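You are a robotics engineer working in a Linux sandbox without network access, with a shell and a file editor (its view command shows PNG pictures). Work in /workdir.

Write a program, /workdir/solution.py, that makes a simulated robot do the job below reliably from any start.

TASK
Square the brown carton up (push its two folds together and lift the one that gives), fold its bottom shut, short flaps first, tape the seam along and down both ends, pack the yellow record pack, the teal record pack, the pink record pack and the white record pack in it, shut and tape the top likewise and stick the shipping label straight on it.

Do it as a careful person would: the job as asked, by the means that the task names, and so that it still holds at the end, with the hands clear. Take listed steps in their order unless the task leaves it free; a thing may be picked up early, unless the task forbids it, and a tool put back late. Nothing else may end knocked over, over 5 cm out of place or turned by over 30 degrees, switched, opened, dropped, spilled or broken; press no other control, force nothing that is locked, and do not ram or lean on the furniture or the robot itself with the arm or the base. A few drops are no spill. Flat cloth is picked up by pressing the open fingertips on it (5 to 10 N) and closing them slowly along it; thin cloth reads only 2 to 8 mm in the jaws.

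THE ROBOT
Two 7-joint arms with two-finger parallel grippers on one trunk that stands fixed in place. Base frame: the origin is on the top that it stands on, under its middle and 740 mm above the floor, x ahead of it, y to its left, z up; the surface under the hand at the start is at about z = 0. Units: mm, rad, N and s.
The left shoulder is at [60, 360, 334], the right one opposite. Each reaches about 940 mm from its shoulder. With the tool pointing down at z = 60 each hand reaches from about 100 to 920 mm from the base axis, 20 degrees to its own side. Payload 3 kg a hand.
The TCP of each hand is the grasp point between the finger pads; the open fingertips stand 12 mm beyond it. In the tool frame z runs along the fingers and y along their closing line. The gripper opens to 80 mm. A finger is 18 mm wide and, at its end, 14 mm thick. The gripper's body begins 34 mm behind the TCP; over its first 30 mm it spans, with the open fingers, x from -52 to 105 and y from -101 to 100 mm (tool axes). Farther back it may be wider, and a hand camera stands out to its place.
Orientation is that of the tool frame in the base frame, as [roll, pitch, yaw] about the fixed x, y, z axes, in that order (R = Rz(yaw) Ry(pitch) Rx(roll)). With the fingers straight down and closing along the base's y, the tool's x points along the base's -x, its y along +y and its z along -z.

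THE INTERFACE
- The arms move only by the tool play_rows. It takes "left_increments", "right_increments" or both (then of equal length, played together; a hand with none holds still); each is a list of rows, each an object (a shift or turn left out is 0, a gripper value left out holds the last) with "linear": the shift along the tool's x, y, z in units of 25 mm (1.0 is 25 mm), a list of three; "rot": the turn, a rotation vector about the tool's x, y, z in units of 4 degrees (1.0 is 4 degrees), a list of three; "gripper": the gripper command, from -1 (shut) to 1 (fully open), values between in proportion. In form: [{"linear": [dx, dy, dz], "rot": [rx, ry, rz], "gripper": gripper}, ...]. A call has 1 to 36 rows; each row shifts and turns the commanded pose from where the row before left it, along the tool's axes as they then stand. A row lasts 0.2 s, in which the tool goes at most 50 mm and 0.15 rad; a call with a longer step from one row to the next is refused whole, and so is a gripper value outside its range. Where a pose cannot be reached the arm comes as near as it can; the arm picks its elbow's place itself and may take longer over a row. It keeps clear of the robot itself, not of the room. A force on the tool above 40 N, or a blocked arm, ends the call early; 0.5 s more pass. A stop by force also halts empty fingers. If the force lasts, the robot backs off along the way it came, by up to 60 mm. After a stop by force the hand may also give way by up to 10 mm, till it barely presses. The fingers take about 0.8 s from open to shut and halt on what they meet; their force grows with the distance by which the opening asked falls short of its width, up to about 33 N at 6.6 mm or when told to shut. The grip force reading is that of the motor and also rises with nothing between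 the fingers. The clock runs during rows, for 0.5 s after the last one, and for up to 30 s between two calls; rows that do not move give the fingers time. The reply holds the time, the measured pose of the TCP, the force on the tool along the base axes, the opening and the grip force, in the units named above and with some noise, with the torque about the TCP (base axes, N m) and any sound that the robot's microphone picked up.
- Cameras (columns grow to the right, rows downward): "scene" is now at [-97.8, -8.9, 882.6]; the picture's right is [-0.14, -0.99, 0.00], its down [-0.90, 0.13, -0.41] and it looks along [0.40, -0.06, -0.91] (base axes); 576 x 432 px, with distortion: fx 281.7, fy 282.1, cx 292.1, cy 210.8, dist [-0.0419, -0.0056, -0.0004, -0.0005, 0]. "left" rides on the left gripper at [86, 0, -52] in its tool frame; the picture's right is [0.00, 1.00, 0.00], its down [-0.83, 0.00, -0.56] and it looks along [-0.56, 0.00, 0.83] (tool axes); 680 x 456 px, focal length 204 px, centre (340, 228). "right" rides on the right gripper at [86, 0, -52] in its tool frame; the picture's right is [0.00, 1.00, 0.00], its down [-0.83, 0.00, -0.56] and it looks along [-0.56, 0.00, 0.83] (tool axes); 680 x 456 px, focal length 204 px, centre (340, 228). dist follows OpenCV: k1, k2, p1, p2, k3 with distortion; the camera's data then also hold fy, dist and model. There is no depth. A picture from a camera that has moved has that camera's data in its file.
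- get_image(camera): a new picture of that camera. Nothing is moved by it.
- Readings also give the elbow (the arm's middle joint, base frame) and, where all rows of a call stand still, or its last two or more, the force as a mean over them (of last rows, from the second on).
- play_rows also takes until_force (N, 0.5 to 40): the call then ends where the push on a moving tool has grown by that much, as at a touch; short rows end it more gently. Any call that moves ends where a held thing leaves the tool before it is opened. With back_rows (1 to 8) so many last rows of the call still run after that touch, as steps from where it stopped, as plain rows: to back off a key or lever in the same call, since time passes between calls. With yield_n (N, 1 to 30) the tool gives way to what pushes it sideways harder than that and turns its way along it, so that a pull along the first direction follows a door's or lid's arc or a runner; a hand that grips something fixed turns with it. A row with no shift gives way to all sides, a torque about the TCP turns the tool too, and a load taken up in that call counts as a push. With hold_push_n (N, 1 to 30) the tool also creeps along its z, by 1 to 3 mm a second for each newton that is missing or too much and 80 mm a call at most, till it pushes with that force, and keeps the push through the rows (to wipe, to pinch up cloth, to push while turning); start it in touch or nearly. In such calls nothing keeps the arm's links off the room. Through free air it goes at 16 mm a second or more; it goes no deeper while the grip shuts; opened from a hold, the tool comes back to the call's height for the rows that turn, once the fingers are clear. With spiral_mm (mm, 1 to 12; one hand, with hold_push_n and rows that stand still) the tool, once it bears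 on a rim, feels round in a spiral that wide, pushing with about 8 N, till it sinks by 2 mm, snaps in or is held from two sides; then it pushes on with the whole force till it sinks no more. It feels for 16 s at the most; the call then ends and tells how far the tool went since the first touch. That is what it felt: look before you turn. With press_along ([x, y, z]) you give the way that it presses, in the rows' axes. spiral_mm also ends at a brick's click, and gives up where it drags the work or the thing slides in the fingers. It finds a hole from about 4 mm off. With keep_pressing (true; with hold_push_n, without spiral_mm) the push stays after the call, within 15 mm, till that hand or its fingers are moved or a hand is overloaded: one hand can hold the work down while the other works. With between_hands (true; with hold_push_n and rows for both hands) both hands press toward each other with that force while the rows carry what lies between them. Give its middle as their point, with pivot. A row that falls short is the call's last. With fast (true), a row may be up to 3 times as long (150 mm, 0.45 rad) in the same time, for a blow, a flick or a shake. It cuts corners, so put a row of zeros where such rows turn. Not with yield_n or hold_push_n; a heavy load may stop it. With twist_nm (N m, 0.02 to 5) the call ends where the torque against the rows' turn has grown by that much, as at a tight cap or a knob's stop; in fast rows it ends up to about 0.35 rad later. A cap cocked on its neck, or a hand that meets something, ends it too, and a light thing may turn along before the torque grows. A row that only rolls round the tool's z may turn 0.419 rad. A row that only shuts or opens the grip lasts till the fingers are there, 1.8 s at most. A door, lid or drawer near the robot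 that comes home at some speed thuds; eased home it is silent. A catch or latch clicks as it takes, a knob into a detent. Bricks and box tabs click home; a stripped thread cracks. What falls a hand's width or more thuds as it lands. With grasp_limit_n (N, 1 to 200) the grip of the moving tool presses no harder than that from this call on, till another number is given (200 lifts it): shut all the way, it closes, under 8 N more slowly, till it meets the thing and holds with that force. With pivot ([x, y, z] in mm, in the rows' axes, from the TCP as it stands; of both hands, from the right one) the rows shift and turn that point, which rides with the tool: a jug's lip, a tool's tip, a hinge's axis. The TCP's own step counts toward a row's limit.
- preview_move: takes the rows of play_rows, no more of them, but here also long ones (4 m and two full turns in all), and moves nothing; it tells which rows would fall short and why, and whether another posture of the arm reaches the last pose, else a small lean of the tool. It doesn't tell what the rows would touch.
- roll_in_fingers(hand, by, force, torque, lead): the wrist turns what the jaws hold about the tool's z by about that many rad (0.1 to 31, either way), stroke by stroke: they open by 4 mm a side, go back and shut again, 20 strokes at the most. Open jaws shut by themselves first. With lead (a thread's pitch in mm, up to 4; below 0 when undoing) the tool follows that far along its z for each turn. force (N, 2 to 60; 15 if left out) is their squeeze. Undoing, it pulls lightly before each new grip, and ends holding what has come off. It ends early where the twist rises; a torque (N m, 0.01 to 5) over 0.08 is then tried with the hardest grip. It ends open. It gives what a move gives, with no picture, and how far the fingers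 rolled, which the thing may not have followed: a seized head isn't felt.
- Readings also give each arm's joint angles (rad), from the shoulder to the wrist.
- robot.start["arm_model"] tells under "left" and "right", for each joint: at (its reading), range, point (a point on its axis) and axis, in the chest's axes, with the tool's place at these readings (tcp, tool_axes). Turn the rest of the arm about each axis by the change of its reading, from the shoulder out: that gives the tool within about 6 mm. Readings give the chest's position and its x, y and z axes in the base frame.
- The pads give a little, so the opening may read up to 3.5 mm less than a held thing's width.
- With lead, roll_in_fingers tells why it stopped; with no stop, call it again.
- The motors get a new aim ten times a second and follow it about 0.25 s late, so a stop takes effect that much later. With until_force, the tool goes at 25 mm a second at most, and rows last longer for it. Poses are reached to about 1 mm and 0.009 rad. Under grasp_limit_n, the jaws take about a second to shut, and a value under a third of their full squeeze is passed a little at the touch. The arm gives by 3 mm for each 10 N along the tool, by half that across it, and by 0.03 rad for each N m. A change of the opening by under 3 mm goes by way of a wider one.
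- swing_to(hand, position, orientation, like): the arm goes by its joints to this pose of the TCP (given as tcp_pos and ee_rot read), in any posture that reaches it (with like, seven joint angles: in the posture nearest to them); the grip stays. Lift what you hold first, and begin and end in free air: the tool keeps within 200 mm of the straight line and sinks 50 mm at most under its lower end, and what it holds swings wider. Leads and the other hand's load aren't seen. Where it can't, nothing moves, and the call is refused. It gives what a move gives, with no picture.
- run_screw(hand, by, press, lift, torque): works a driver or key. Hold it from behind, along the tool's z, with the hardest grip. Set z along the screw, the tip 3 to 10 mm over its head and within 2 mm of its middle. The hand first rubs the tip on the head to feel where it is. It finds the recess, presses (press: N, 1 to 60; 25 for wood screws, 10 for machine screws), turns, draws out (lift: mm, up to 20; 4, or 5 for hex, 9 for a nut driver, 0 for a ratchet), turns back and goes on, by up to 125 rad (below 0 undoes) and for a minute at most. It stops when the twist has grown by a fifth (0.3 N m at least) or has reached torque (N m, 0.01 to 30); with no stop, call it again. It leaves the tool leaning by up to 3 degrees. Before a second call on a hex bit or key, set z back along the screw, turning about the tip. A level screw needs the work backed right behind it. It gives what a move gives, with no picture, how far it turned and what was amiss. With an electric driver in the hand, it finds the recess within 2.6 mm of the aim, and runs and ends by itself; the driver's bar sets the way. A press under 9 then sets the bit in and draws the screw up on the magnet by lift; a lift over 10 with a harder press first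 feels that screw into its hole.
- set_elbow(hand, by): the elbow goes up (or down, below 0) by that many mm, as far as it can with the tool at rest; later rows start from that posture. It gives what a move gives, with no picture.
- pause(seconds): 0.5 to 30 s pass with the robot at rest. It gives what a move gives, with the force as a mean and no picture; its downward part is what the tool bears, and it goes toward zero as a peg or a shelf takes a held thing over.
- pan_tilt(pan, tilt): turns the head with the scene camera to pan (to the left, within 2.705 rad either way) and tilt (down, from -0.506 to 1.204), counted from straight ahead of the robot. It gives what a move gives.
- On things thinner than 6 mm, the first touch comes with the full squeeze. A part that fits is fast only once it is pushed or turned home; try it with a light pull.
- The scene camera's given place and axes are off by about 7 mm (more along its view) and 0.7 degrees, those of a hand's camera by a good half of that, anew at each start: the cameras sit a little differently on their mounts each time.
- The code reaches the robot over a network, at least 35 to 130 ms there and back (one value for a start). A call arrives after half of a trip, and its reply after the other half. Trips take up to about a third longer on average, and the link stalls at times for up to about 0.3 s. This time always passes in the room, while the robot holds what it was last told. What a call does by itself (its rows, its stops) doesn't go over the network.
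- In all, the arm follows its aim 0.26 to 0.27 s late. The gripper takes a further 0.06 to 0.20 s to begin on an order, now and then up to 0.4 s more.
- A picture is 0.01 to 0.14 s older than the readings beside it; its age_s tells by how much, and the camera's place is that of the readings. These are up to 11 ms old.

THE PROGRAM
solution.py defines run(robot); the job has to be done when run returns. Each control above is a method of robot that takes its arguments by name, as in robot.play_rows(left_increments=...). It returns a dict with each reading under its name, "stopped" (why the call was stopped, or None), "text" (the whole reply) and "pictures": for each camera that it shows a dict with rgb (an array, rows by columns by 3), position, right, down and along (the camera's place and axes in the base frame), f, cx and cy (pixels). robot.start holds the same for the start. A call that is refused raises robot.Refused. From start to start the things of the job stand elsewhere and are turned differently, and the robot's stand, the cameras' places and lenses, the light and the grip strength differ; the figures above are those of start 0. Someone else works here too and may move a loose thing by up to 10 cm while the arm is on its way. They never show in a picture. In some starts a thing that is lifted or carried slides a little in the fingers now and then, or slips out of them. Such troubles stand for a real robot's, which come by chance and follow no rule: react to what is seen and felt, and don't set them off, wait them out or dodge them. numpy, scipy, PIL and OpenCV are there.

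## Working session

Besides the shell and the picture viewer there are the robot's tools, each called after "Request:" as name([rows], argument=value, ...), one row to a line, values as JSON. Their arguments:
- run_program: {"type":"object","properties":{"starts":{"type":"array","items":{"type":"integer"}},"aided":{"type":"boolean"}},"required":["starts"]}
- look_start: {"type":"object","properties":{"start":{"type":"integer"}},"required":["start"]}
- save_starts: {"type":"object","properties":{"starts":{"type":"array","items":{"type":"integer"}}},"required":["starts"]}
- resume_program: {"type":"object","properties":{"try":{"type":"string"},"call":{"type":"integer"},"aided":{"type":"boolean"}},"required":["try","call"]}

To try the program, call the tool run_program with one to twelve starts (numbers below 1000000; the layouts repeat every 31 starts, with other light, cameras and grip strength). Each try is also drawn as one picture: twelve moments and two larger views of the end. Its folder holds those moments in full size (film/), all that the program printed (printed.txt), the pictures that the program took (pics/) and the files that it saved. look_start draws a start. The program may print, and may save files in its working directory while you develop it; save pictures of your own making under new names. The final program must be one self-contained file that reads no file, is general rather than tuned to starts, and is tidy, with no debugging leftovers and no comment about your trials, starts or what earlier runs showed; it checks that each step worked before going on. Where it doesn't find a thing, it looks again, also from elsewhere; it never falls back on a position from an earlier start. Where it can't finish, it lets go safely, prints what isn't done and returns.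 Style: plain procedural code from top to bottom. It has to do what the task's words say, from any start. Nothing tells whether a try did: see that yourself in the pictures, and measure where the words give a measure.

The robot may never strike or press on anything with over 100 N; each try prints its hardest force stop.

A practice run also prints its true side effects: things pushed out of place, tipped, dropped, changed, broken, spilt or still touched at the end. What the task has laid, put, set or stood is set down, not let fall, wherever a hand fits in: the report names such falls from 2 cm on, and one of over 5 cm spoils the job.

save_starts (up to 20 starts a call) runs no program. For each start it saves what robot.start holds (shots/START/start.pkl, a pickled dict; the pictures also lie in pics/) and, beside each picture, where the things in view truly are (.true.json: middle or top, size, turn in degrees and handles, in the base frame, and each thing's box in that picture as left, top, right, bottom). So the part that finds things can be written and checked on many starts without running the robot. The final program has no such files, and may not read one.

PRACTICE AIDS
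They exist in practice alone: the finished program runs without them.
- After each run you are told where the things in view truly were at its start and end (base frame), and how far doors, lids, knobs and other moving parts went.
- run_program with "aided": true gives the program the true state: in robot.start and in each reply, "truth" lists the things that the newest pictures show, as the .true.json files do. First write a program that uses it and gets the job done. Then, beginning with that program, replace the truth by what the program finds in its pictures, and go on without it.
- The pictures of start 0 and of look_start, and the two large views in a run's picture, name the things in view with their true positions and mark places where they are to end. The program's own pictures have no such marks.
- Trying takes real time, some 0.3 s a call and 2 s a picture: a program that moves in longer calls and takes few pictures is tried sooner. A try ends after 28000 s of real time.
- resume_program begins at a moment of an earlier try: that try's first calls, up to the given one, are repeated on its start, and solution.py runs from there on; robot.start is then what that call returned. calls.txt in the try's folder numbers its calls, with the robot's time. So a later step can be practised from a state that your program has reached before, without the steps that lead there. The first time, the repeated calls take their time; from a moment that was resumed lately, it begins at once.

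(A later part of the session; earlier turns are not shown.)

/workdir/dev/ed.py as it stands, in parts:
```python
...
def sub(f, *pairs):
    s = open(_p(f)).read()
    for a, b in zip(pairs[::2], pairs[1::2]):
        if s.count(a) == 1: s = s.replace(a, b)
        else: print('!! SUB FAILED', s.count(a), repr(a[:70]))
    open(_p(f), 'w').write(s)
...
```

```bash
cd /workdir; cat src/c_see.py; cat src/z_dev.py
```

```text
# ---------------------------------------------------------------- pictures
# A colour is (brightness, red against green, green against blue) in logarithms, counted from the table's colour.

CAMERAS = (L, R, SCENE)
BLURS = (0.6, 1.2, 2.4, 4.8, 9.6)
COLOURS = dict(  # each with how much it may differ
    table=((0.1, 0, 0), (0.8, 0.07, 0.08)), card=((-0.4, 0.09, 0.08), (0.9, 0.08, 0.11)),
    yellow=((-0.1, 0.06, 0.6), (0.8, 0.12, 0.36)), teal=((-0.4, -0.6, -0.18), (0.9, 0.42, 0.2)),
    pink=((0, 0.28, -0.24), (0.8, 0.2, 0.16)), white=((0.3, -0.1, -0.18), (0.7, 0.1, 0.14)),
    black=((-1.3, -0.03, -0.08), (0.7, 0.25, 0.3)), slate=((-0.9, -0.14, -0.27), (0.7, 0.13, 0.17)),
    red=((-0.3, 0.75, -0.17), (0.9, 0.35, 0.2)), orange=((-0.3, 0.27, 0.45), (0.8, 0.15, 0.25)))
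MOUNTS = dict(error=np.zeros(18),  # for each camera, the shift and the turn (rad) by which its data are off
              spread=np.diag(np.kron((0.55, 0.55, 1), (5, 5, 9, 0.009, 0.009, 0.009)) ** 2))


def colours(rgb):
    red, green, blue = np.moveaxis(np.log(rgb + np.float32(8)), -1, 0)
    return np.stack([(red + green + blue) / 3, red - green, green - blue], -1)


def columns(view):
    return 6 * CAMERAS.index(view['camera']) + np.arange(6)


def mount(view, errors):
    """Sets the camera's place and axes, allowing for the errors of its mount."""
    given, error = np.column_stack([view['right'], view['down'], view['along']]), errors[columns(view)]
    view.update(eye=view['position'] + given @ error[:3], axes=given @ Rotation.from_rotvec(error[3:]).as_matrix())


def bulge(view, squared):
    k1, k2 = view.get('dist', (0, 0))[:2]
    return 1 + (k1 + k2 * np.minimum(squared, 3)) * np.minimum(squared, 3)


def pixels(view, points):
    """Rows and columns in which the points show; those outside the picture come to lie on its border."""
    v = (points - view['eye']) @ view['axes']
    x, y = (v[..., k] / np.maximum(v[..., 2], 1e-3) for k in (0, 1))
    scale, (high, wide) = bulge(view, x * x + y * y), view['rgb'].shape[:2]
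    return (np.clip(view['cy'] + view.get('fy', view['f']) * scale * y, 0, high - 1).astype(int),
            np.clip(view['cx'] + view['f'] * scale * x, 0, wide - 1).astype(int))


def rays(view, row, column):
    x, y = (column + 0.5 - view['cx']) / view['f'], (row + 0.5 - view['cy']) / view.get('fy', view['f'])
    scale = np.ones_like(x)
    for _ in range(4):
        scale = bulge(view, (x * x + y * y) / scale ** 2)
    return unit(np.stack([x, y, scale], -1)) @ view['axes'].T


def first_hit(eye, directions, blocks):
    """How far rays go before they meet one of the boxes."""
    nearest = np.full(directions.shape[:-1], np.inf)
    for block in blocks:
        inward = np.linalg.inv(block['axes']).T
        pace = 1 / (directions @ inward + 1e-9)
        middle, half = (block['centre'] - eye) @ inward * pace, block['half'] * np.abs(pace)
        enter, leave = (middle - half).max(-1), (middle + half).min(-1)
        nearest = np.where((enter < leave) & (enter > 0), np.minimum(nearest, enter), nearest)
    return nearest


def shown(view, points, blur=0):
    """The colours at the points, blurred over about so many mm."""
    level = np.searchsorted(BLURS[:-1], 0.7 * blur * view['f'] / length(points - view['eye']))
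    return view['colours'][(level, *pixels(view, points))] - STATE[view['camera'], 'table colour']


def in_sight(view, points):
    row, column = pixels(view, points)
    return view['free'][row // 4, column // 4] > length(points - view['eye']) - 10


def prepared(camera, picture):
    """A picture with its colours, and with how far each ray goes before the robot hides the rest."""
    view = dict(picture, camera=camera)
    mount(view, MOUNTS['error'])
    view['colours'] = np.array([colours(cv2.GaussianBlur(np.float32(view['rgb']), None, blur)) for blur in BLURS])
    view['rays'] = rays(view, *np.mgrid[1.5:view['rgb'].shape[0]:4, 1.5:view['rgb'].shape[1]:4])
    free = first_hit(view['eye'], view['rays'], FIXED[1:3])
    for hand in (L, R):
        foot = box(SHOULDER[hand] * Y + vec(-40, 0, 15), (220, 190, 30))
        palm = moved_box(box((0, 0, -70), (44, 206, 78)), measured(hand))
        free = np.minimum(free, first_hit(view['eye'], view['rays'], [foot, palm]))
        body = BODY.copy()
        body[:AT_PALM, 2] -= np.sign(body[:AT_PALM, 2]) * (40 - width(hand) / 2)
        for centre, radius in zip(*balls(hand, joints(hand), body)):
            ahead = view['rays'] @ (centre - view['eye'])
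            hit = (ahead > 0) & (length(centre - view['eye']) ** 2 - ahead ** 2 < (1.2 * radius + 3) ** 2)
            free[hit] = np.minimum(free[hit], ahead[hit] - radius)
    view['free'] = view['past robot'] = np.pad(free[1:-1, 1:-1], 1)
    if (camera, 'table colour') not in STATE:
        table = np.array([(x, y, 0) for x in range(0, 600, 15) for y in range(-750, 400, 15)])
        STATE[camera, 'table colour'] = np.median(view['colours'][1][pixels(view, table[in_sight(view, table)])], 0)
    return view


def look(*cameras):
    return [prepared(camera, STATE['robot'].get_image(camera=camera)['pictures'][camera]) for camera in cameras]


def likeness(seen, colour):
    usual, leeway = np.moveaxis(colour, -2, 0)
    return 1 / (1 + length((seen - usual) / leeway) ** 4 / 2)


def contrast(a, b):
    return length((a - b) / vec(0.3, 0.06, 0.08))


def mount_rows(view, points, normals):
    """How the places at which the points are seen move along the normals with the errors of the mounts."""
    result = np.zeros((len(points), 18))
    result[:, columns(view)] = np.hstack([normals @ view['axes'], np.cross(points - view['eye'], normals) @ view['axes']])
    return result


def see_fingers(view):
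    """Measures how a hand camera sits, from where it shows the dark pads of the open fingers."""
    p, axes = measured(view['camera'])
    for side in (1, -1):
        pad = p + axes @ vec(0, side * 45.4, 2.5)
        row, column = pixels(view, pad)
        seen = view['colours'][1, row - 50:row + 50, column - 45:column + 45]
        own = np.median(seen[42:58, 37:53], (0, 1))
        dark = cv2.morphologyEx(np.uint8((seen - own) @ vec(1, 1, 1) < 0.7), cv2.MORPH_OPEN, np.ones((9, 9)))
        _, patches, _, centres = cv2.connectedComponentsWithStats(dark)
        ray = rays(view, *centres[patches[50, 45], ::-1] + (row - 50, column - 45))
        normals = frame(ray, axes[:, 1]).T[:2]
        slopes, spread = mount_rows(view, np.array([pad, pad]), normals), MOUNTS['spread']
        gain = spread @ slopes.T @ np.linalg.inv(slopes @ spread @ slopes.T + 0.2 * np.eye(2))
        MOUNTS.update(error=MOUNTS['error'] + gain @ normals @ (pad - view['eye']), spread=spread - gain @ slopes @ spread)
        mount(view, MOUNTS['error'])


# ---------------------------------------------------------------- fitting shapes to pictures
# A shape is a list of parts (edges, box or None).  An edge is a point, its direction, the normals of the face
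# in front of it and of the face behind it, and the colour of the face in front.

@lru_cache(None)
def box_edges(colour, size):
    edges, sides = [], np.vstack([np.eye(3), -np.eye(3)])
    for front, back in ((front, back) for front in sides for back in sides if front @ back == 0):
        along = np.cross(back, front)
        shares = np.linspace(-1, 1, 2 * round(abs(along @ size) / (4 + max(size) / 25)) + 1)[1::2]
        edges += [((front + back + share * along) * size / 2, along, front, back, *COLOURS[colour]) for share in shares]
    return np.array(edges)


def solid(colour, centre, size, axes=np.eye(3)):
    return placed(box_edges(colour, size), (vec(*centre), axes)), box(centre, size, axes)


def sheet(colour, centre, size, axes=np.eye(3)):
    edges = box_edges(colour, (*size, 0))
    return placed(edges[edges[:, 2, 2] > 0] * vec(1, 1, 1, 0, 1, 1)[:, None], (vec(*centre), axes)), None


def disc(colour, centre, normal, radius, count):
    spokes = rot(normal, np.arange(count) * 360 / count) @ frame(normal, X)[:, 0]
    return np.array([(centre + radius * out, np.cross(out, normal), normal, 0 * Z, *COLOURS[colour])
                     for out in spokes]), None


def placed(edges, pose):
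    result = np.broadcast_to(edges, pose[0].shape[:-1] + edges.shape).copy()
    result[..., :4, :] = edges[:, :4] @ pose[1].swapaxes(-1, -2)[..., None, :, :]
    result[..., 0, :] += pose[0][..., None, :]
    return result


def outline(view, edges):
    """Which of the edges are in sight and on an outline, and for these the way outward as the camera sees it."""
    v = unit(edges[..., 0, :] - view['eye'])
    along, front, back = np.einsum('...kj,...j->k...', edges[..., 1:4, :], v)
    chosen = (np.abs(along) < 0.94) & (front < -0.08) & (back >= -0.08)
    chosen[chosen] = in_sight(view, edges[..., 0, :][chosen])
    return chosen, unit(np.cross(edges[..., 1, :][chosen], v[chosen]))


def response(inside, outside, colour):
    """From 0 to 1, how much two colours side by side look like the edge of a face of that colour."""
    step = contrast(inside, outside) ** 2
    return likeness(inside, colour) * step / (1 + step)


def rough_scores(edges, poses, views, leeway):
    """For each pose, how well the pictures show the edges within about leeway mm."""
    total, count = 0, len(edges) * len(views) / 12
    edges = placed(edges, poses)
    for view in views:
        chosen, out = outline(view, edges)
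        points, colour = edges[..., 0, :][chosen], edges[..., 4:, :][chosen]
        inside, outside = (shown(view, points + side * leeway * out, leeway / 3) for side in (-1, 1))
        total += np.bincount(np.nonzero(chosen)[0], response(inside, outside, colour), len(edges)).astype(float)
        count += chosen.sum(1)
    return total / count


def matches(view, edges, blocks, reach):
    """The edges that should show, the ways outward, how far out each does show, and how clearly."""
    chosen, out = outline(view, edges)
    v = edges[chosen, 0] - view['eye']
    behind = first_hit(view['eye'], unit(v + 2 * out), blocks) - length(v)
    clear = behind > np.where(edges[chosen, 3].any(1), 15, -15)
    chosen, out, v = np.flatnonzero(chosen)[clear], out[clear], v[clear]
    pitch = np.maximum(max(reach / 8, 0.5), 0.6 * length(v) / view['f'])[:, None]
    across = edges[chosen, :1] + (np.arange(-13.5, 14) * pitch)[..., None] * out[:, None]
    seen = shown(view, across, 0.7 * pitch)
    inside = sum(share * seen[:, 4 - k:23 - k] for k, share in enumerate((0.25, 0.25, 0.2, 0.2, 0.1)))
    outside = sum(share * seen[:, 5 + k:24 + k] for k, share in enumerate((0.25, 0.25, 0.2, 0.2, 0.1)))
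    step = contrast(inside, outside)
    clarity = response(inside, outside, edges[chosen, None, 4:])[:, 1:-1]
    clarity *= (step[:, 1:-1] >= step[:, :-2]) & (step[:, 1:-1] >= step[:, 2:]) & in_sight(view, across[:, 5:22])
    clarity /= 1 + (np.arange(-8, 9) / 8) ** 2
    return chosen, out, (clarity.argmax(1) - 8) * pitch[:, 0], clarity.max(1), pitch[:, 0]


def fit(shape, posed, values, spreads, views, leeway):
    """Adjusts the values (two shifts, a turn and the shape's own) and the mounts till the edges lie where they show."""
    def edges_at(values):
        return placed(np.vstack([edges for edges, _ in shape(*values[3:])]), posed(values[:3]))

    count = len(values)
    start = now = np.hstack([values, MOUNTS['error']])
    known = np.linalg.inv(block_diag(np.diag(np.square(spreads)), MOUNTS['spread']))
    for reach in leeway * vec(1.8, 1.2, 0.8, 0.5, 0.4):
        pose, edges = posed(now[:3]), edges_at(now[:count])
        blocks = [moved_box(block, pose) for _, block in shape(*now[3:count]) if block]
        changes = np.stack([edges_at(now[:count] + step)[:, 0] - edges[:, 0] for step in np.eye(count)], -1)
        found = []
        for view in views:
            mount(view, now[count:])
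            chosen, out, *rest = matches(view, edges, blocks, reach)
            found.append((np.hstack([(out[:, None] @ changes[chosen])[:, 0], -mount_rows(view, edges[chosen, 0], out)]), *rest))
        slopes, offsets, clarity, pitch = map(np.concatenate, zip(*found))
        change = 0 * now
        for tolerance in (5, 3, 2, 1.5):
            agreed = clarity / (1 + ((offsets - slopes @ change) / pitch / tolerance) ** 4)
            weighted = slopes.T * agreed / (3 + 6 * pitch ** 2)
            spread = np.linalg.inv(known + weighted @ slopes)
            change = spread @ (weighted @ offsets + known @ (start - now))
        now = now + change
    return dict(pose=posed(now[:3]), values=now[:count], own=now[3:count], score=len(agreed),
                share=agreed.sum() / (len(agreed) + 15 * len(views)), doubt=np.sqrt(np.diag(spread)[:count]),
                mounts=dict(error=now[count:], spread=spread[count:, count:]))


def moved_box(block, pose):
    return dict(centre=pose[0] + pose[1] @ block['centre'], half=block['half'], axes=pose[1] @ block['axes'])


def locate(name, shape, views, pose, reach=(120, 120, 36), leeway=12, own=(), normal=Z, spreads=None):
    """Finds a shape that has shifted and turned in a plane, within reach of the pose.

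    own holds (value, spread) for each of the shape's arguments.
    """
    def posed(values):
        return pose[0] + values[..., :2] @ frame(normal, X + Y / 1000).T[:2], rot(normal, values[..., 2]) @ pose[1]

    others = [block for thing, block in THINGS.items() if thing != name]
    for view in views:
        mount(view, MOUNTS['error'])
        view['free'] = np.minimum(view['past robot'], first_hit(view['eye'], view['rays'], others))
    expected, doubts = np.reshape(own, (-1, 2)).T
    edges = np.random.default_rng(0).permutation(np.vstack([edges for edges, _ in shape(*expected)]))
    pitch = vec(1, 1, 60 / length(np.cross(edges[:, 0], normal @ pose[1])).max()) * 1.2 * leeway
    grid = np.stack(np.meshgrid(*(np.arange(-k, k + 1) for k in np.round(reach / pitch))), -1).reshape(-1, 3)
    for block in others:
        grid = grid[gap(posed(grid * pitch)[0], 10, block) > 0]
    for count in (40, 120, 400):
        few = edges[:max(count, 300000 // len(grid))]
        parts = np.array_split(grid, len(grid) * len(few) // 30000 + 1)
        scores = np.hstack([rough_scores(few, posed(part * pitch), views, leeway) for part in parts])
        grid = grid[np.argsort(-scores)[:len(grid) // 10 + 100]]
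    tried = [0 * Z]
    for candidate in grid:
        if len(tried) < 4 and np.abs(candidate - tried).max(1).min() > (len(tried) > 1):
            tried.append(candidate)
    fits = [fit(shape, posed, np.hstack([candidate * pitch, expected]), (*(spreads or 2 * pitch), *doubts), views, leeway)
            for candidate in tried]
    return max(fits, key=lambda result: result['share'] * (1.08 if result is fits[0] else 1))


# ---------------------------------------------------------------- the shapes of the things

def pack_shape(colour):
    records = [disc('black', 16 * out + 14 * Z, out, 72, 20) for out in (Y, -Y)]
    return [solid(colour, 0 * Z, (184, 32, 184)), sheet('white', 92 * Z, (68, 24))] + records


SHAPES = dict(
    leaflet=[solid('white', (0, 0, 135), (420, 3, 300), rot(X, -30))],
    gun=[solid('red', (-88, -17, 0), (128, 20.5, 26)), disc('orange', (36.3, 10, 24.5), Z, 53.7, 48),
         disc('red', (36.3, 10, 24.5), Z, 36.3, 20), disc('black', (141.5, -50.4, 25), Z, 12, 12)],
    carton=[solid('card', 6 * Z, (388, 388, 12))],
    yellow=pack_shape('yellow'), teal=pack_shape('teal'), pink=pack_shape('pink'),
    feeder=[solid('slate', (-29, 0, -38), (106, 114, 73)), sheet('white', 0 * Z, (114, 76))],
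    white=pack_shape('white'))
BOUNDS = dict({name: shape[0][1] for name, shape in SHAPES.items() if name != 'carton'},
              feeder=box((-26, 0, -38), (118, 120, 74)), gun=box(0 * Z, (306, 126, 30)))
LIES = dict(  # the origin's height, the heading give or take so much, and the share of the edges that has to show
    leaflet=(0, -90, 50, 0.4), gun=(29, 0, 80, 0.3), carton=(0, -90, 40, 0.15), feeder=(75, 180, 80, 0.3),
    **{name: (92, -90, 90, 0.24) for name in PACKS})


def label_shape(lift, pitch, roll):
    edges, _ = sheet('white', lift * Z, (114, 76), rot(Y, -pitch) @ rot(X, roll))
    return [(edges[edges[:, 0, 0] - edges[:, 0, 1] < 35], None)]  # the corner by which it is held is left out


def lying_shape(skew):
    axes = np.column_stack([X, Y, rot(Y, skew) @ Z])
    return [solid('card', (0, 0, 93.5 * cos(skew)), (215, 388, 184), axes)]


def upright_shape(height, skew, short, near, far):
    """The carton with its upper flaps at these angles; the origin lies in the middle of its rim."""
    u, v = rot(Z, skew / 2) @ X, rot(Z, -skew / 2) @ Y
    parts = [solid('card', (0, 0, -height / 2), (215, 184, height - 2), np.column_stack([u, v, Z]))]
    for side, angle in ((1, far), (-1, near)):
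        for hinge, along, wide, bend in ((side * 91.5 * v, side * u, 210, angle),
                                         (side * 107 * u - 4 * Z, -side * v, 174, short)):
            axes = frame(Z, along) @ rot(X, bend)
            parts.append(solid('card', hinge + 45 * axes[:, 2], (wide, 4, 90), axes))
    return parts


# ---------------------------------------------------------------- finding the things

def find(name, shape, views, pose, least=0.17, **options):
    found = locate(name, shape, views, pose, **options)
    if found['share'] < least:
        raise Unseen('the %s is not seen' % name)
    if found['share'] > 0.3:
        MOUNTS.update(found['mounts'])
        MOUNTS['spread'] += np.diag(np.tile(np.repeat((0.1, 0.0003), 3), 3) ** 2)
    found['stayed'] = steps(pose, found['pose'], 25, 0.17) == 1
    return found


def note(name, pose):
    PLACES[name] = pose
    if name in BOUNDS:
        THINGS[name] = moved_box(BOUNDS[name], pose)


def see(name, views, anywhere=False):
    """Finds a thing near its last place or anywhere on the table, and tells whether it has stayed in place."""
    height, heading, turn, least = LIES[name]
    if anywhere:
        pose, reach, least = (vec(300, -180, height), rot(Z, heading)), (320, 620, turn), least + 0.08
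    else:
        pose, reach = PLACES[name], (120, 120, 30)
    found = find(name, lambda: SHAPES[name], views, pose, least, reach=reach, leeway=12 if height else 17)
    note(name, found['pose'])
    return found['stayed']


def see_table(views):
    middle, _ = find('table', lambda: [sheet('table', 0 * Z, (700, 1300))], views, (vec(300, -180, 0), np.eye(3)),
                     reach=(200, 300, 0), leeway=14)['pose']
    STATE['table'] = middle + vec(350, -650, 0)  # its far right corner
    THINGS['wall'] = box(middle + vec(400, 0, 300), (100, 3000, 1500))


def see_lying(views):
    """Finds the squared carton on its side, and tells whether it has stayed in place."""
    centre, u = STATE['lying']
    found = find('carton', lying_shape, views, (centre - 94 * Z, frame(Z, u)), leeway=14, own=[(8, 6)])
    if abs(found['own'][0]) > 22:
        raise Trouble('the carton has not stayed square')
    STATE['lying'] = found['pose'][0] + 94 * Z, found['pose'][1][:, 0]
    return found['stayed']


def see_upright(views):
    """Finds the upright carton, and tells whether it has stayed in place."""
    (rim, u), flaps = STATE['rim'], STATE['flaps']
    skew = (0, 7) if flaps[0] < 80 and not top_up(rim) else (0, 1)
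    found = find('carton', lambda *own: upright_shape(rim[2], *own), views, (rim, frame(Z, u)),
                 own=[skew] + [(angle, 2 if angle > 80 else 7) for angle in flaps])
    STATE['rim'] = found['pose'][0], found['pose'][1][:, 0]
    return found['stayed']


def see_held(name, grip):
    """The right hand's pose in the frame of the thing that it holds, which may have slid between the fingers."""
    (p, axes), back = measured(R), (-grip[0], np.eye(3))
    shape = [(placed(edges, back), block and moved_box(block, back)) for edges, block in SHAPES[name]]
    origin, turned = find(name, lambda: shape, look(R), (p, axes @ grip[1].T), reach=(12, 12, 18), leeway=5,
                          normal=axes[:, 1], spreads=(3, 3, 6))['pose']
    return grip[0] + (p - origin) @ turned, turned.T @ axes


def see_label(views, middle, free, held):
    """The middle of the label, which lies about level near that place, and the angle by which it is turned."""
    seen, axes = find('label', label_shape, views, (middle, frame(Z, free)), reach=(45, 45, 35),
                      leeway=9, own=[(4, 4), (0, 4), (-7, 5)] if held else [(0, 0.1)] * 3)['pose']
    return seen, wrapped(azimuth(axes[:, 0]) - azimuth(free))


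def share_of(colour, views, points):
    """The share of the points in sight that show this colour."""
    seen = np.vstack([shown(view, points[in_sight(view, points)], 2) for view in views])
    like, card = (likeness(seen, np.array(COLOURS[name])) for name in (colour, 'card'))
    return np.sum(like > np.maximum(card, 0.3)) / max(len(seen), 1)




import sys, pickle, traceback, time
np.set_printoptions(precision=1, suppress=True, linewidth=200)
DEV = dict(n=0, truth={}, fresh={}, was={})
def log(*a):
    with open('log.txt', 'a') as f: print(*a, file=f)
def where():
    out = []; f = sys._getframe(1)
    while f:
        n = f.f_code.co_name
        if f.f_globals.get('DEV') is DEV and n not in ('where', 'command', 'play', 'go', 'shift', 'run', 'look', 'dev_look', 'swing', 'take_best', 'travel', '<genexpr>', '<listcomp>', '<module>', 'part', 'seal', 'stayed'):
            out.append(n + ('.' + f.f_locals['name'] if isinstance(f.f_locals.get('name'), str) and n in ('shut', 'stick_label', 'park', 'stow') else ''))
        f = f.f_back
    return '/'.join(out[::-1])
def keep(r):
    DEV['n'] += 1; DEV['fresh'] = {t['name']: t for t in r.get('truth', [])}; DEV['truth'].update(DEV['fresh']); out = []
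    for n, t in sorted(DEV['fresh'].items()):
        if 'now' in t:
            if abs(t['now'] - DEV['was'].get(n, 0)) > 2.5: DEV['was'][n] = t['now']; out.append('%s=%.0f' % (''.join(w[0] for w in n.split()[2:]).replace('tf', 'T').replace('bf', 'B'), t['now']))
        elif n in ('brown carton inside', 'leaflet', 'label feeder') or n.split()[0] in THINGS or n.split()[-1] in THINGS:
            c = vec(*t.get('centre', t.get('top')), 2 * t['yaw'])
            if np.abs(c - DEV['was'].setdefault(n, c)).max() > 3: DEV['was'][n] = c; out.append('%s(%d,%d,%d y%d)' % ('box' if 'carton' in n else n.split()[0].upper(), *c[:3], t['yaw']))
    return ' '.join(out)
def true_upright(T, z):
    s = 1 if z < 250 else -1; A = []; B = []
    for side, o, d in (('front', s, 91.5), ('back', -s, 91.5), ('left', 1j, 107), ('right', -1j, 107)):
        for part in (' wall', ' top flap', ' bottom flap'):
            t = T.get(('brown carton ' + side + part).replace(' front wall', ''))
            if t: A.append(o * (d - (0 if part == ' wall' else 45 * sin(t['now'])))); B.append(complex(*t['centre'][:2]))
    A, B = np.array(A), np.array(B)
    if len(A) < 2 or A.std() < 35: return
    w = np.sum((B - B.mean()) * (A - A.mean()).conj()); w /= abs(w); c = B.mean() - w * A.mean(); u = -1j * w
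    return vec(c.real, c.imag, z), vec(u.real, u.imag, 0)
def dev_look(c):
    r = STATE['robot'].get_image(camera=c); s = keep(r); pic = r['pictures'][c]
    if s: log('#%d look' % DEV['n'], s)
    pickle.dump(dict(cam=c, tag=where(), pic=dict(pic, rgb=cv2.imencode('.png', pic['rgb'])[1]), truth=DEV['fresh'], known=DEV['truth'], things=THINGS, places=PLACES, mounts=MOUNTS, load=LOAD, aim=AIM, state={k: v for k, v in STATE.items() if k not in ('robot', 'readings')}, r={k: v for k, v in STATE['readings'].items() if k not in ('pictures', 'truth')}), open('rec_%03d.pkl' % DEV['n'], 'wb'))
    return prepared(c, pic)
if '_t' not in globals():
    def look(*cameras): return [dev_look(c) for c in cameras]
    _locate, _share_of = locate, share_of
    def locate(name, *a, **k):
        b = _locate(name, *a, **k); log('    see#%d' % DEV['n'], name, b['pose'][0][:2].round(), '%.0f' % azimuth(b['pose'][1][:, 0]), 'sh%.0f' % (100 * b['share']), b['values'].round()); return b
    def share_of(c, *a):
        v = _share_of(c, *a); log('    share#%d' % DEV['n'], c, '%.2f' % v); return 1 if DEV.get('lenient') else v
KNOWN = ['stops so far', 'stopped', 'text', 'time_s', 'chest position', 'chest axes', 'head pan, tilt', 'truth', 'pictures'] + [h + k for h in (L, R) for k in ('_tcp_pos', '_ee_rot', '_ft_force', '_wrist_torque', '_width', '_grasp_force', '_joint angles', '_elbow', '_mean force')]
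_command = command
def command(name, **a):
    try: return _command(name, **a)
    except STATE['robot'].Refused as e: log('  REFUSED', where(), e); a = None; raise
    finally:
        if a:
            r = STATE['readings']; s = keep(r)
            hs = [h for h in (L, R) if h + '_increments' in a]
            extra = {k[:70]: str(r[k])[:40] for k in r if k not in KNOWN and 'allow' not in k and not k.startswith('stopped')}
            stop = r['stopped'] and ('touch' if "row's line" in r['stopped'] else 'STOP ' + r['stopped'][:110])
            if name == 'swing_to' and np.abs(joints(a['hand']) - a['like']).max() > .25: extra['MISSED'] = (joints(a['hand']) - a['like']).round(1).tolist()
            if hs or extra or stop or s:
                log('#%d %d %s' % (DEV['n'], r['time_s'], where()), *['%s(%.0f,%.0f,%.0f) F(%d,%d,%d) w%.0f' % (h[0], *measured(h)[0], *force(h).round(), width(h)) for h in hs], s, stop or '', extra or '')
_take_best = take_best
def take_best(options, work):
    c = min(o[0] for o in options)
    if c > .5: log('  COST %.2f' % c, where())
    return _take_best(options, work)
_run = run
def print(*a, file=None, _p=print):
    _p(*a, file=file)
    if not file: log('PRINT', *a)
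def run(robot):
    keep(robot.start); DEV['n'] = 0
    try: _run(robot)
    except Exception: log(traceback.format_exc()[-900:])
    look(SCENE); log('END cpu %.0f' % time.process_time())
```

```bash
cd /workdir/dev; cat mk.sh all.sh why.py fake.py ed.py; cat ../src/c_truth.py; ls /workdir /workdir/tries 2>/dev/null | head -30
```

```text
#!/bin/bash
# mk.sh truth|see|final [extra file]
cd /workdir/src
case $1 in truth) cat a_base.py b_arm.py c_truth.py d_job.py z_dev.py $2;; see) cat a_base.py b_arm.py c_see.py d_job.py z_dev.py $2;; final) cat a_base.py b_arm.py c_see.py d_job.py;; esac > ../solution.py
python3 -m py_compile ../solution.py && wc -l ../solution.py
#!/bin/bash
# all.sh a-b [starts]: offline check of job steps a..b (0 survey,1-4 park,5 square,6 stand,7 seal,8 gun,9 turn,10 splay,11-18 stow+check,19 seal,20 gun,21 label,22 check)
cd /workdir/dev; export OMP_NUM_THREADS=1; r=$1; shift; S=(${@:-$(seq 0 25)}); h=$((${#S[@]}/2))
python3 off2.py $r ${S[@]:0:$h} > /tmp/o1.txt 2>&1 & python3 off2.py $r ${S[@]:$h} > /tmp/o2.txt 2>&1; wait; cat /tmp/o1.txt /tmp/o2.txt | cut -c1-260
import sys; A=sys.argv[1:]; sys.argv=['x']
exec(open('/workdir/dev/off2.py').read())
_strain = strain
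def strain(*a, **k):
    c = _strain(*a, **k); i = np.argmin(c)
    if c[i] > float(A[1]): print('  ', where()[-40:], a[0], '%.2f' % c[i], a[1][0, i], a[1][-1, i], ' '.join('%s%d' % (n[:2], v[i]) for n, v in parts(*a, **k).items()))
    return c
V = []
for n in map(int, A[2:]):
    f = part(n, int(A[0]), int(A[0])); w = {k: v for k, v in f.worst.items() if v[0] < HUSH.get(k[1], 99)}
    print(n, OUT, {k[1]: round(v[0]) for k, v in w.items()}, STATE['corner'][:2])
    if w: v = min(w.values(), key=lambda v: v[0]); V.append((v[1], v[2] + ([carton(2)] if 'rim' in STATE else [])))
if V: views(V[:3])
class Fake:
    """Kinematic stand-in for the robot, for offline checks."""
    class Refused(Exception): pass
    def __init__(s, n):
        r = pickle.load(open(f'/workdir/shots/{n%31}/start.pkl', 'rb')); s.q = {h: np.array(r[h + '_joint angles']) for h in (L, R)}; s.w = {L: 80., R: 80.}; s.t = 0; s.hist = []
        s.start = s.reply(); s.worst = {}
    def reply(s):
        r = dict(time_s=s.t, stopped=None)
        for h in (L, R):
            O, M = chain(h, s.q[h]); r.update({h + '_tcp_pos': O[6], h + '_ee_rot': Rot.from_matrix(M[6]).as_euler('xyz'), h + '_ft_force': [0, 0, 0], h + '_wrist_torque': [0, 0, 0], h + '_width': s.w[h], h + '_joint angles': s.q[h]})
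        return r
    def check(s):
        B = {h: balls(h, s.q[h], s.w[h]) for h in (L, R)}; v = {'arms': apart(*B[L], *B[R])}
        for h in (L, R):
            c, r = B[h]; v['lim' + h[0]] = np.minimum(s.q[h] - LO, HI - s.q[h]).min() * 100; v['own' + h[0]] = apart(c[:NW], r[:NW], c[-10:], r[-10:])
            for b in room(): v[h[0] + ':' + b['name']] = gap(c[NF:-4], r[NF:-4], b).min()
        ld = S['load'].get(R)
        if ld is not None:
            p, Q = tool(R, s.q[R]); c = p + ld[:, :3] @ Q.T
            if ld is PACKLOAD: v['30-tilt'] = 30 - np.degrees(np.arccos(min(1, -Q[2, 2])))
            for b in room():
                if b['name'] != 'table': v['load:' + b['name']] = gap(c, ld[:, 3], b).min() + 8
            v['load:L'] = apart(c, ld[:, 3], *B[L])
        for k in v: s.worst[k] = min(s.worst.get(k, 1e9), v[k])
    def report(s):
        out = ' '.join('%s=%.0f' % kv for kv in s.worst.items() if kv[1] < 15); s.worst = {}; return out
    def play_rows(s, **kw):
        hs = [h for h in (L, R) if h + '_increments' in kw]; P = {}
        for h in hs: O, M = chain(h, s.q[h]); P[h] = O[6], M[6]
        for k in range(len(kw[hs[0] + '_increments'])):
            for h in hs:
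                row = kw[h + '_increments'][k]; p, Q = P[h]; g = .5 if 'until_force' in kw else 1
                new = p + Q @ vec(*row['linear']) * 25, Q @ Rot.from_rotvec(np.radians(vec(*row['rot']) * 4)).as_matrix()
                s.q[h] = trace(h, s.q[h], [P[h], new])[-1, 0]; P[h] = new
                if 'gripper' in row: s.w[h] = 40 * row['gripper'] + 40
            s.t += .2
            if k % 2 == 0: s.check()
        s.t += .6; s.check(); s.hist.append((dict(s.q), room())); return s.reply()
    def swing_to(s, hand, position, orientation, like):
        for q in np.linspace(s.q[hand], like, 9)[1:]: s.q[hand] = q; s.check()
        s.t += 2.5; s.hist.append((dict(s.q), room())); return s.reply()
    def set_elbow(s, hand, by):
        h = hand; p, Q = tool(h, s.q[h])
        for _ in range(60):
            qs = ik(h, p, Q, n=600, margin=.05); qs = qs[np.abs(qs - s.q[h]).max(1) < .25]
            if len(qs): s.q[h] = qs[np.argmax(chain(h, qs)[0][:, 3, 2])]
        s.t += 3; s.check(); return s.reply()
    def pause(s, seconds): return s.reply()
    def get_image(s, camera): return {'pictures': {camera: None}}
def fake(n):
    f = Fake(n); init(f); load(n); S['load'] = {}; return f
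def quiet():
    global log
    log = lambda *a: None
import re
def _p(f): return f if f.startswith('/') else '/workdir/src/' + f + '.py'
def sub(f, *pairs):
    s = open(_p(f)).read()
    for a, b in zip(pairs[::2], pairs[1::2]):
        if s.count(a) == 1: s = s.replace(a, b)
        else: print('!! SUB FAILED', s.count(a), repr(a[:70]))
    open(_p(f), 'w').write(s)
def fn(f, new, name=None):
    s = open(_p(f)).read(); new = new.strip('\n'); name = name or re.match(r'def (\w+)', new)[1]; m0 = re.search(r'^def %s\(' % name, s, re.M)
    if not m0: return print('!! FN FAILED', name)
    a = m0.start(); m = re.search(r'\n+(?=\S)|\n*\Z', s[a:]); open(_p(f), 'w').write(s[:a] + new + s[a + (m.start() if new else m.end()):])
_t = open('/workdir/src/c_see.py').read(); exec(_t)
def look(*cameras): return [None for c in cameras]
def see_fingers(v): pass
def see_table(v): STATE['table'] = vec(*DEV['table'], 0); THINGS['wall'] = box(STATE['table'] + vec(50, 650, 300), (100, 3000, 1500))
def see(name, views, anywhere=False):
    if name in PLACES: note(name, PLACES[name]); return True
    t = DEV['truth'][dict(leaflet='leaflet', gun='red tape gun', carton='brown carton inside', feeder='shipping label').get(name, name + ' record pack')]; Q = rot(Z, t['yaw']); c = vec(*t.get('centre', t.get('top'))[:2], LIES[name][0])
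    note(name, dict(leaflet=(c - 21.4 * Q[:, 1], Q), carton=(c + Q @ vec(90, 96.5, 0), Q), feeder=(c, rot(Z, -90) @ Q)).get(name, (c, Q))); return True
def see_lying(v): return True
def see_upright(v): return True
def see_held(n, grip): return grip
def see_label(v, m, f, held): return m, 0
def share_of(*a): return 1
/workdir:
__pycache__
dev
pics
runs
shots
solution.py
src
start0
```

```bash
cd /workdir/dev; cat off2.py; cat tables.json | head -c 1200; ls /tmp/snap | head; ls ../runs | tail -15
```

```text
import json, sys, builtins
sys.path.insert(0, '/workdir/dev')
for _f in ('a_base', 'b_arm', 'c_truth', 'd_job', 'z_dev'): exec(compile(open('/workdir/src/%s.py' % _f).read(), '/workdir/src/%s.py' % _f, 'exec'))
print = builtins.print
GUNS = {0:(154,-582,10),1:(142,-627,-3),2:(222,-617,6),3:(198,-688,13),4:(216,-628,12),5:(165,-617,-7),6:(148,-583,-19),7:(108,-598,-2),8:(167,-594,7),9:(142,-557,-1),10:(163,-579,14),11:(175,-669,0),21:(150,-660,0),25:(158,-598,-2),12:(204,-643,-2),13:(226,-593,0),14:(145,-534,9),15:(138,-606,-20),16:(251,-610,1),17:(150,-646,-8),18:(153,-514,-2),19:(149,-540,-6)}
OUT = []
def log(*a):
    if 'COST' in str(a[0]) and float(a[0].split()[1]) > .8: OUT.append('%s:c%s' % (a[1], a[0].split()[1]))
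    elif 'Traceback' in str(a[0]) or 'Error' in str(a[0]): print(*a)
class Fake:
    class Refused(Exception): pass
    def __init__(s, n):
        r = pickle.load(open(f'/workdir/shots/{n%31}/start.pkl', 'rb')); s.q = {h: np.array(r[h + '_joint angles']) for h in (L, R)}; s.w = {L: 80., R: 80.}; s.t = 0; s.worst = {}
        s.start = s.reply()
        s.start['truth'] = [t for c in ['scene','left','right'] for t in json.load(open(f'/workdir/shots/{n%31}/pics/000_{c}.true.json'))['things']]
        g = GUNS.get(n, GUNS[25]); s.start['truth'].append(dict(name='red tape gun', centre=[*g[:2], 29], yaw=g[2]))
    def reply(s, stopped=None):
        r = dict(time_s=s.t, stopped=stopped, heard='rip, snap'); w = where()
        for h in (L, R):
            p, Q = tool(h, s.q[h]); wd = s.w[h] or (30 if 'take_pack' in w else 22 if 'take_gun' in w else 0)
            fz = 5 if 'label' in w else 9.5 if h == L else (0 if 'tape' in w and p[2] < STATE['rim'][0][2] + 150 else 5)
            r.update({h + '_tcp_pos': p, h + '_ee_rot': Rotation.from_matrix(Q).as_euler('xyz'), h + '_ft_force': [0, -8 * SIGN[h], fz], h + '_width': wd, h + '_joint angles': s.q[h]})
        return r
    def check(s):
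        body = BODY.copy(); B = {}; v = {}
        for h in (L, R):
            body[:6, 2] = BODY[:6, 2] - np.sign(BODY[:6, 2]) * (40 - s.w[h] / 2); B[h] = c, r = balls(h, s.q[h], body)
            v['lim' + h[0]] = np.minimum(s.q[h] - LOWEST, HIGHEST - s.q[h]).min() * 200; v['own' + h[0]] = apart(c[:30], r[:30], c[-10:], r[-10:])
            for n, b in [*zip(('post', 'foot', 'bracket', 'table'), FIXED), *THINGS.items()]: v[h[0] + '-' + n] = gap(c[6:-4], r[6:-4], b).min()
        v['arms'] = apart(*B[L], *B[R])
        if R in LOAD:
            ld = LOAD[R]; p, Q = tool(R, s.q[R]); c = p + ld[:, :3] @ Q.T
            for n, b in [('post', FIXED[0]), *THINGS.items()]: v['load-' + n] = gap(c, ld[:, 3], b).min() + 12
            if 'label' not in where(): v['load-L'] = apart(c, ld[:, 3], *B[L]) + 8
        w = where().split('/')[0]
        for k in v:
            if v[k] < s.worst.get((w, k), (7,))[0]: s.worst[w, k] = v[k], dict(s.q), room()
    def play_rows(s, **kw):
        hs = [h for h in (L, R) if h + '_increments' in kw]; P = {h: tool(h, s.q[h]) for h in hs}; n = len(kw[hs[0] + '_increments'])
        for k in range(n if 'until_force' not in kw else int(n * (.5 if len(hs) == 2 else .65))):
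            for h in hs:
                row = kw[h + '_increments'][k]; p, Q = P[h]
                new = p + Q @ vec(*row['linear']) * 25, Q @ Rotation.from_rotvec(np.radians(vec(*row['rot']) * 4)).as_matrix()
                s.q[h] = trace(h, s.q[h], [P[h], new])[-1, 0]; P[h] = new
                if 'gripper' in row: s.w[h] = 40 * row['gripper'] + 40
            s.t += .2
            if k % 3 == 0: s.check()
        s.t += .6; s.check(); return s.reply("row's line" if 'until_force' in kw else None)
    def swing_to(s, hand, position, orientation, like):
        for q in np.linspace(s.q[hand], like, 7)[1:]: s.q[hand] = q; s.check()
        s.t += 2.5; return s.reply()
    def set_elbow(s, hand, by):
        qs = postures(hand, tool(hand, s.q[hand]))
        for _ in range(60):
            near = qs[np.abs(qs - s.q[hand]).max(1) < .3]
            if len(near): s.q[hand] = near[np.argmax(links(hand, near)[0][:, 3, 2])]
        s.t += 3; s.check(); return s.reply()
    def get_image(s, camera): return {'pictures': {camera: None}}
def fake(n):
    for d in (STATE, AIM, LOAD, THINGS, PLACES, DEV['truth'], OUT): d.clear()
    DEV['fake'] = 1; DEV['table'] = json.load(open('/workdir/dev/tables.json'))[str(n)]; return Fake(n)
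def views(items, out='/tmp/m.png', vs=((0, 90), (20, 25), (180, 15)), sc=.42):
    from model import draw
    cv2.imwrite(out, np.vstack([np.hstack([draw([np.column_stack(balls(h, q)) for h, q in qs.items()], [dict(c=b['centre'], h=b['half'], Q=b['axes'], name='', col=(120,160,200) if b['half'][1] < 700 else (200,220,230)) for b in boxes if b['half'][2] < 400], az, el, c=(250, -50, 250), sc=sc, size=(500, 380)) for az, el in vs]) for qs, boxes in items]))

import os
os.makedirs('/tmp/snap', exist_ok=True)
_src = open('/workdir/src/b_arm.py').read(); _s = _src[_src.index('def strain'):_src.index('def ranked')].replace('def strain', 'def parts')
exec(_s[:_s.index('    return (np.exp')] + '    return dict(palm=palm, slack=slack*100, arm=arm, own=own, stretch=stretch*100, inward=inward)\n')
def restore(n, a):
    f = fake(n); keep(f.start); STATE.update(robot=f, readings=f.start); AIM.update({h: measured(h) for h in (L, R)})
    if a:
        ds = pickle.load(open(f'/tmp/snap/{n}_{a}.pkl', 'rb')); f.q, f.w = ds[5:]
        for d, v in zip((STATE, AIM, LOAD, THINGS, PLACES), ds): d.update(v)
    return f
def part(n, a=0, b=99):
    f = restore(n, a)
    for k, (what, step, args) in list(enumerate(job()))[a:b + 1]:
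        try: step(*args)
        except Trouble as e: OUT.append('STOP %d %s' % (k, e)); break
        pickle.dump([{k: v for k, v in STATE.items() if k != 'robot'}, AIM, LOAD, THINGS, PLACES, f.q, f.w], open(f'/tmp/snap/{n}_{k+1}.pkl', 'wb'))
    return f
HUSH = {'l-table': 4, 'r-gun': 3}
if __name__ == '__main__' and sys.argv[0].endswith('off2.py'):
    a, b = map(int, sys.argv[1].split('-'))
    for n in map(int, sys.argv[2:]):
        t = time.time()
        try: f = part(n, a, b)
        except FileNotFoundError: continue
        w = ['%s:%s=%d' % (*k, v[0]) for k, v in f.worst.items() if v[0] < HUSH.get(k[1], 99)]
        if w or OUT: print(n, 't%d cpu%d' % (f.t, time.time() - t), *OUT, '|', *w, flush=True)
{"0": [647, -830], "1": [647, -880], "2": [647, -830], "3": [647, -880], "4": [647, -830], "5": [647, -830], "6": [647, -830], "7": [647, -830], "8": [647, -830], "9": [647, -830], "10": [647, -830], "11": [647, -880], "12": [647, -830], "13": [647, -830], "14": [647, -830], "15": [647, -830], "16": [647, -830], "17": [647, -830], "18": [647, -830], "19": [647, -830], "20": [647, -830], "21": [647, -880], "22": [647, -880], "23": [647, -880], "24": [647, -880], "25": [647, -830]}0_1.pkl
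0_10.pkl
0_11.pkl
0_12.pkl
0_13.pkl
0_14.pkl
0_15.pkl
0_16.pkl
0_17.pkl
0_18.pkl
063_start21
063_start25
063_start4
063_start6
064_start10
064_start14
064_start15
064_start17
064_start19
064_start25
064_start4
064_start8
065_start18
065_start19
065_start9
```

```bash
cd /workdir/dev; python3 - <<'E'
from ed import *
sub('c_see', "least + 0.08", "least + 0.04")
E
./mk.sh see; (./all.sh 0-22 > /tmp/all.txt 2>&1 &)
```

```text
1915 ../solution.py
```

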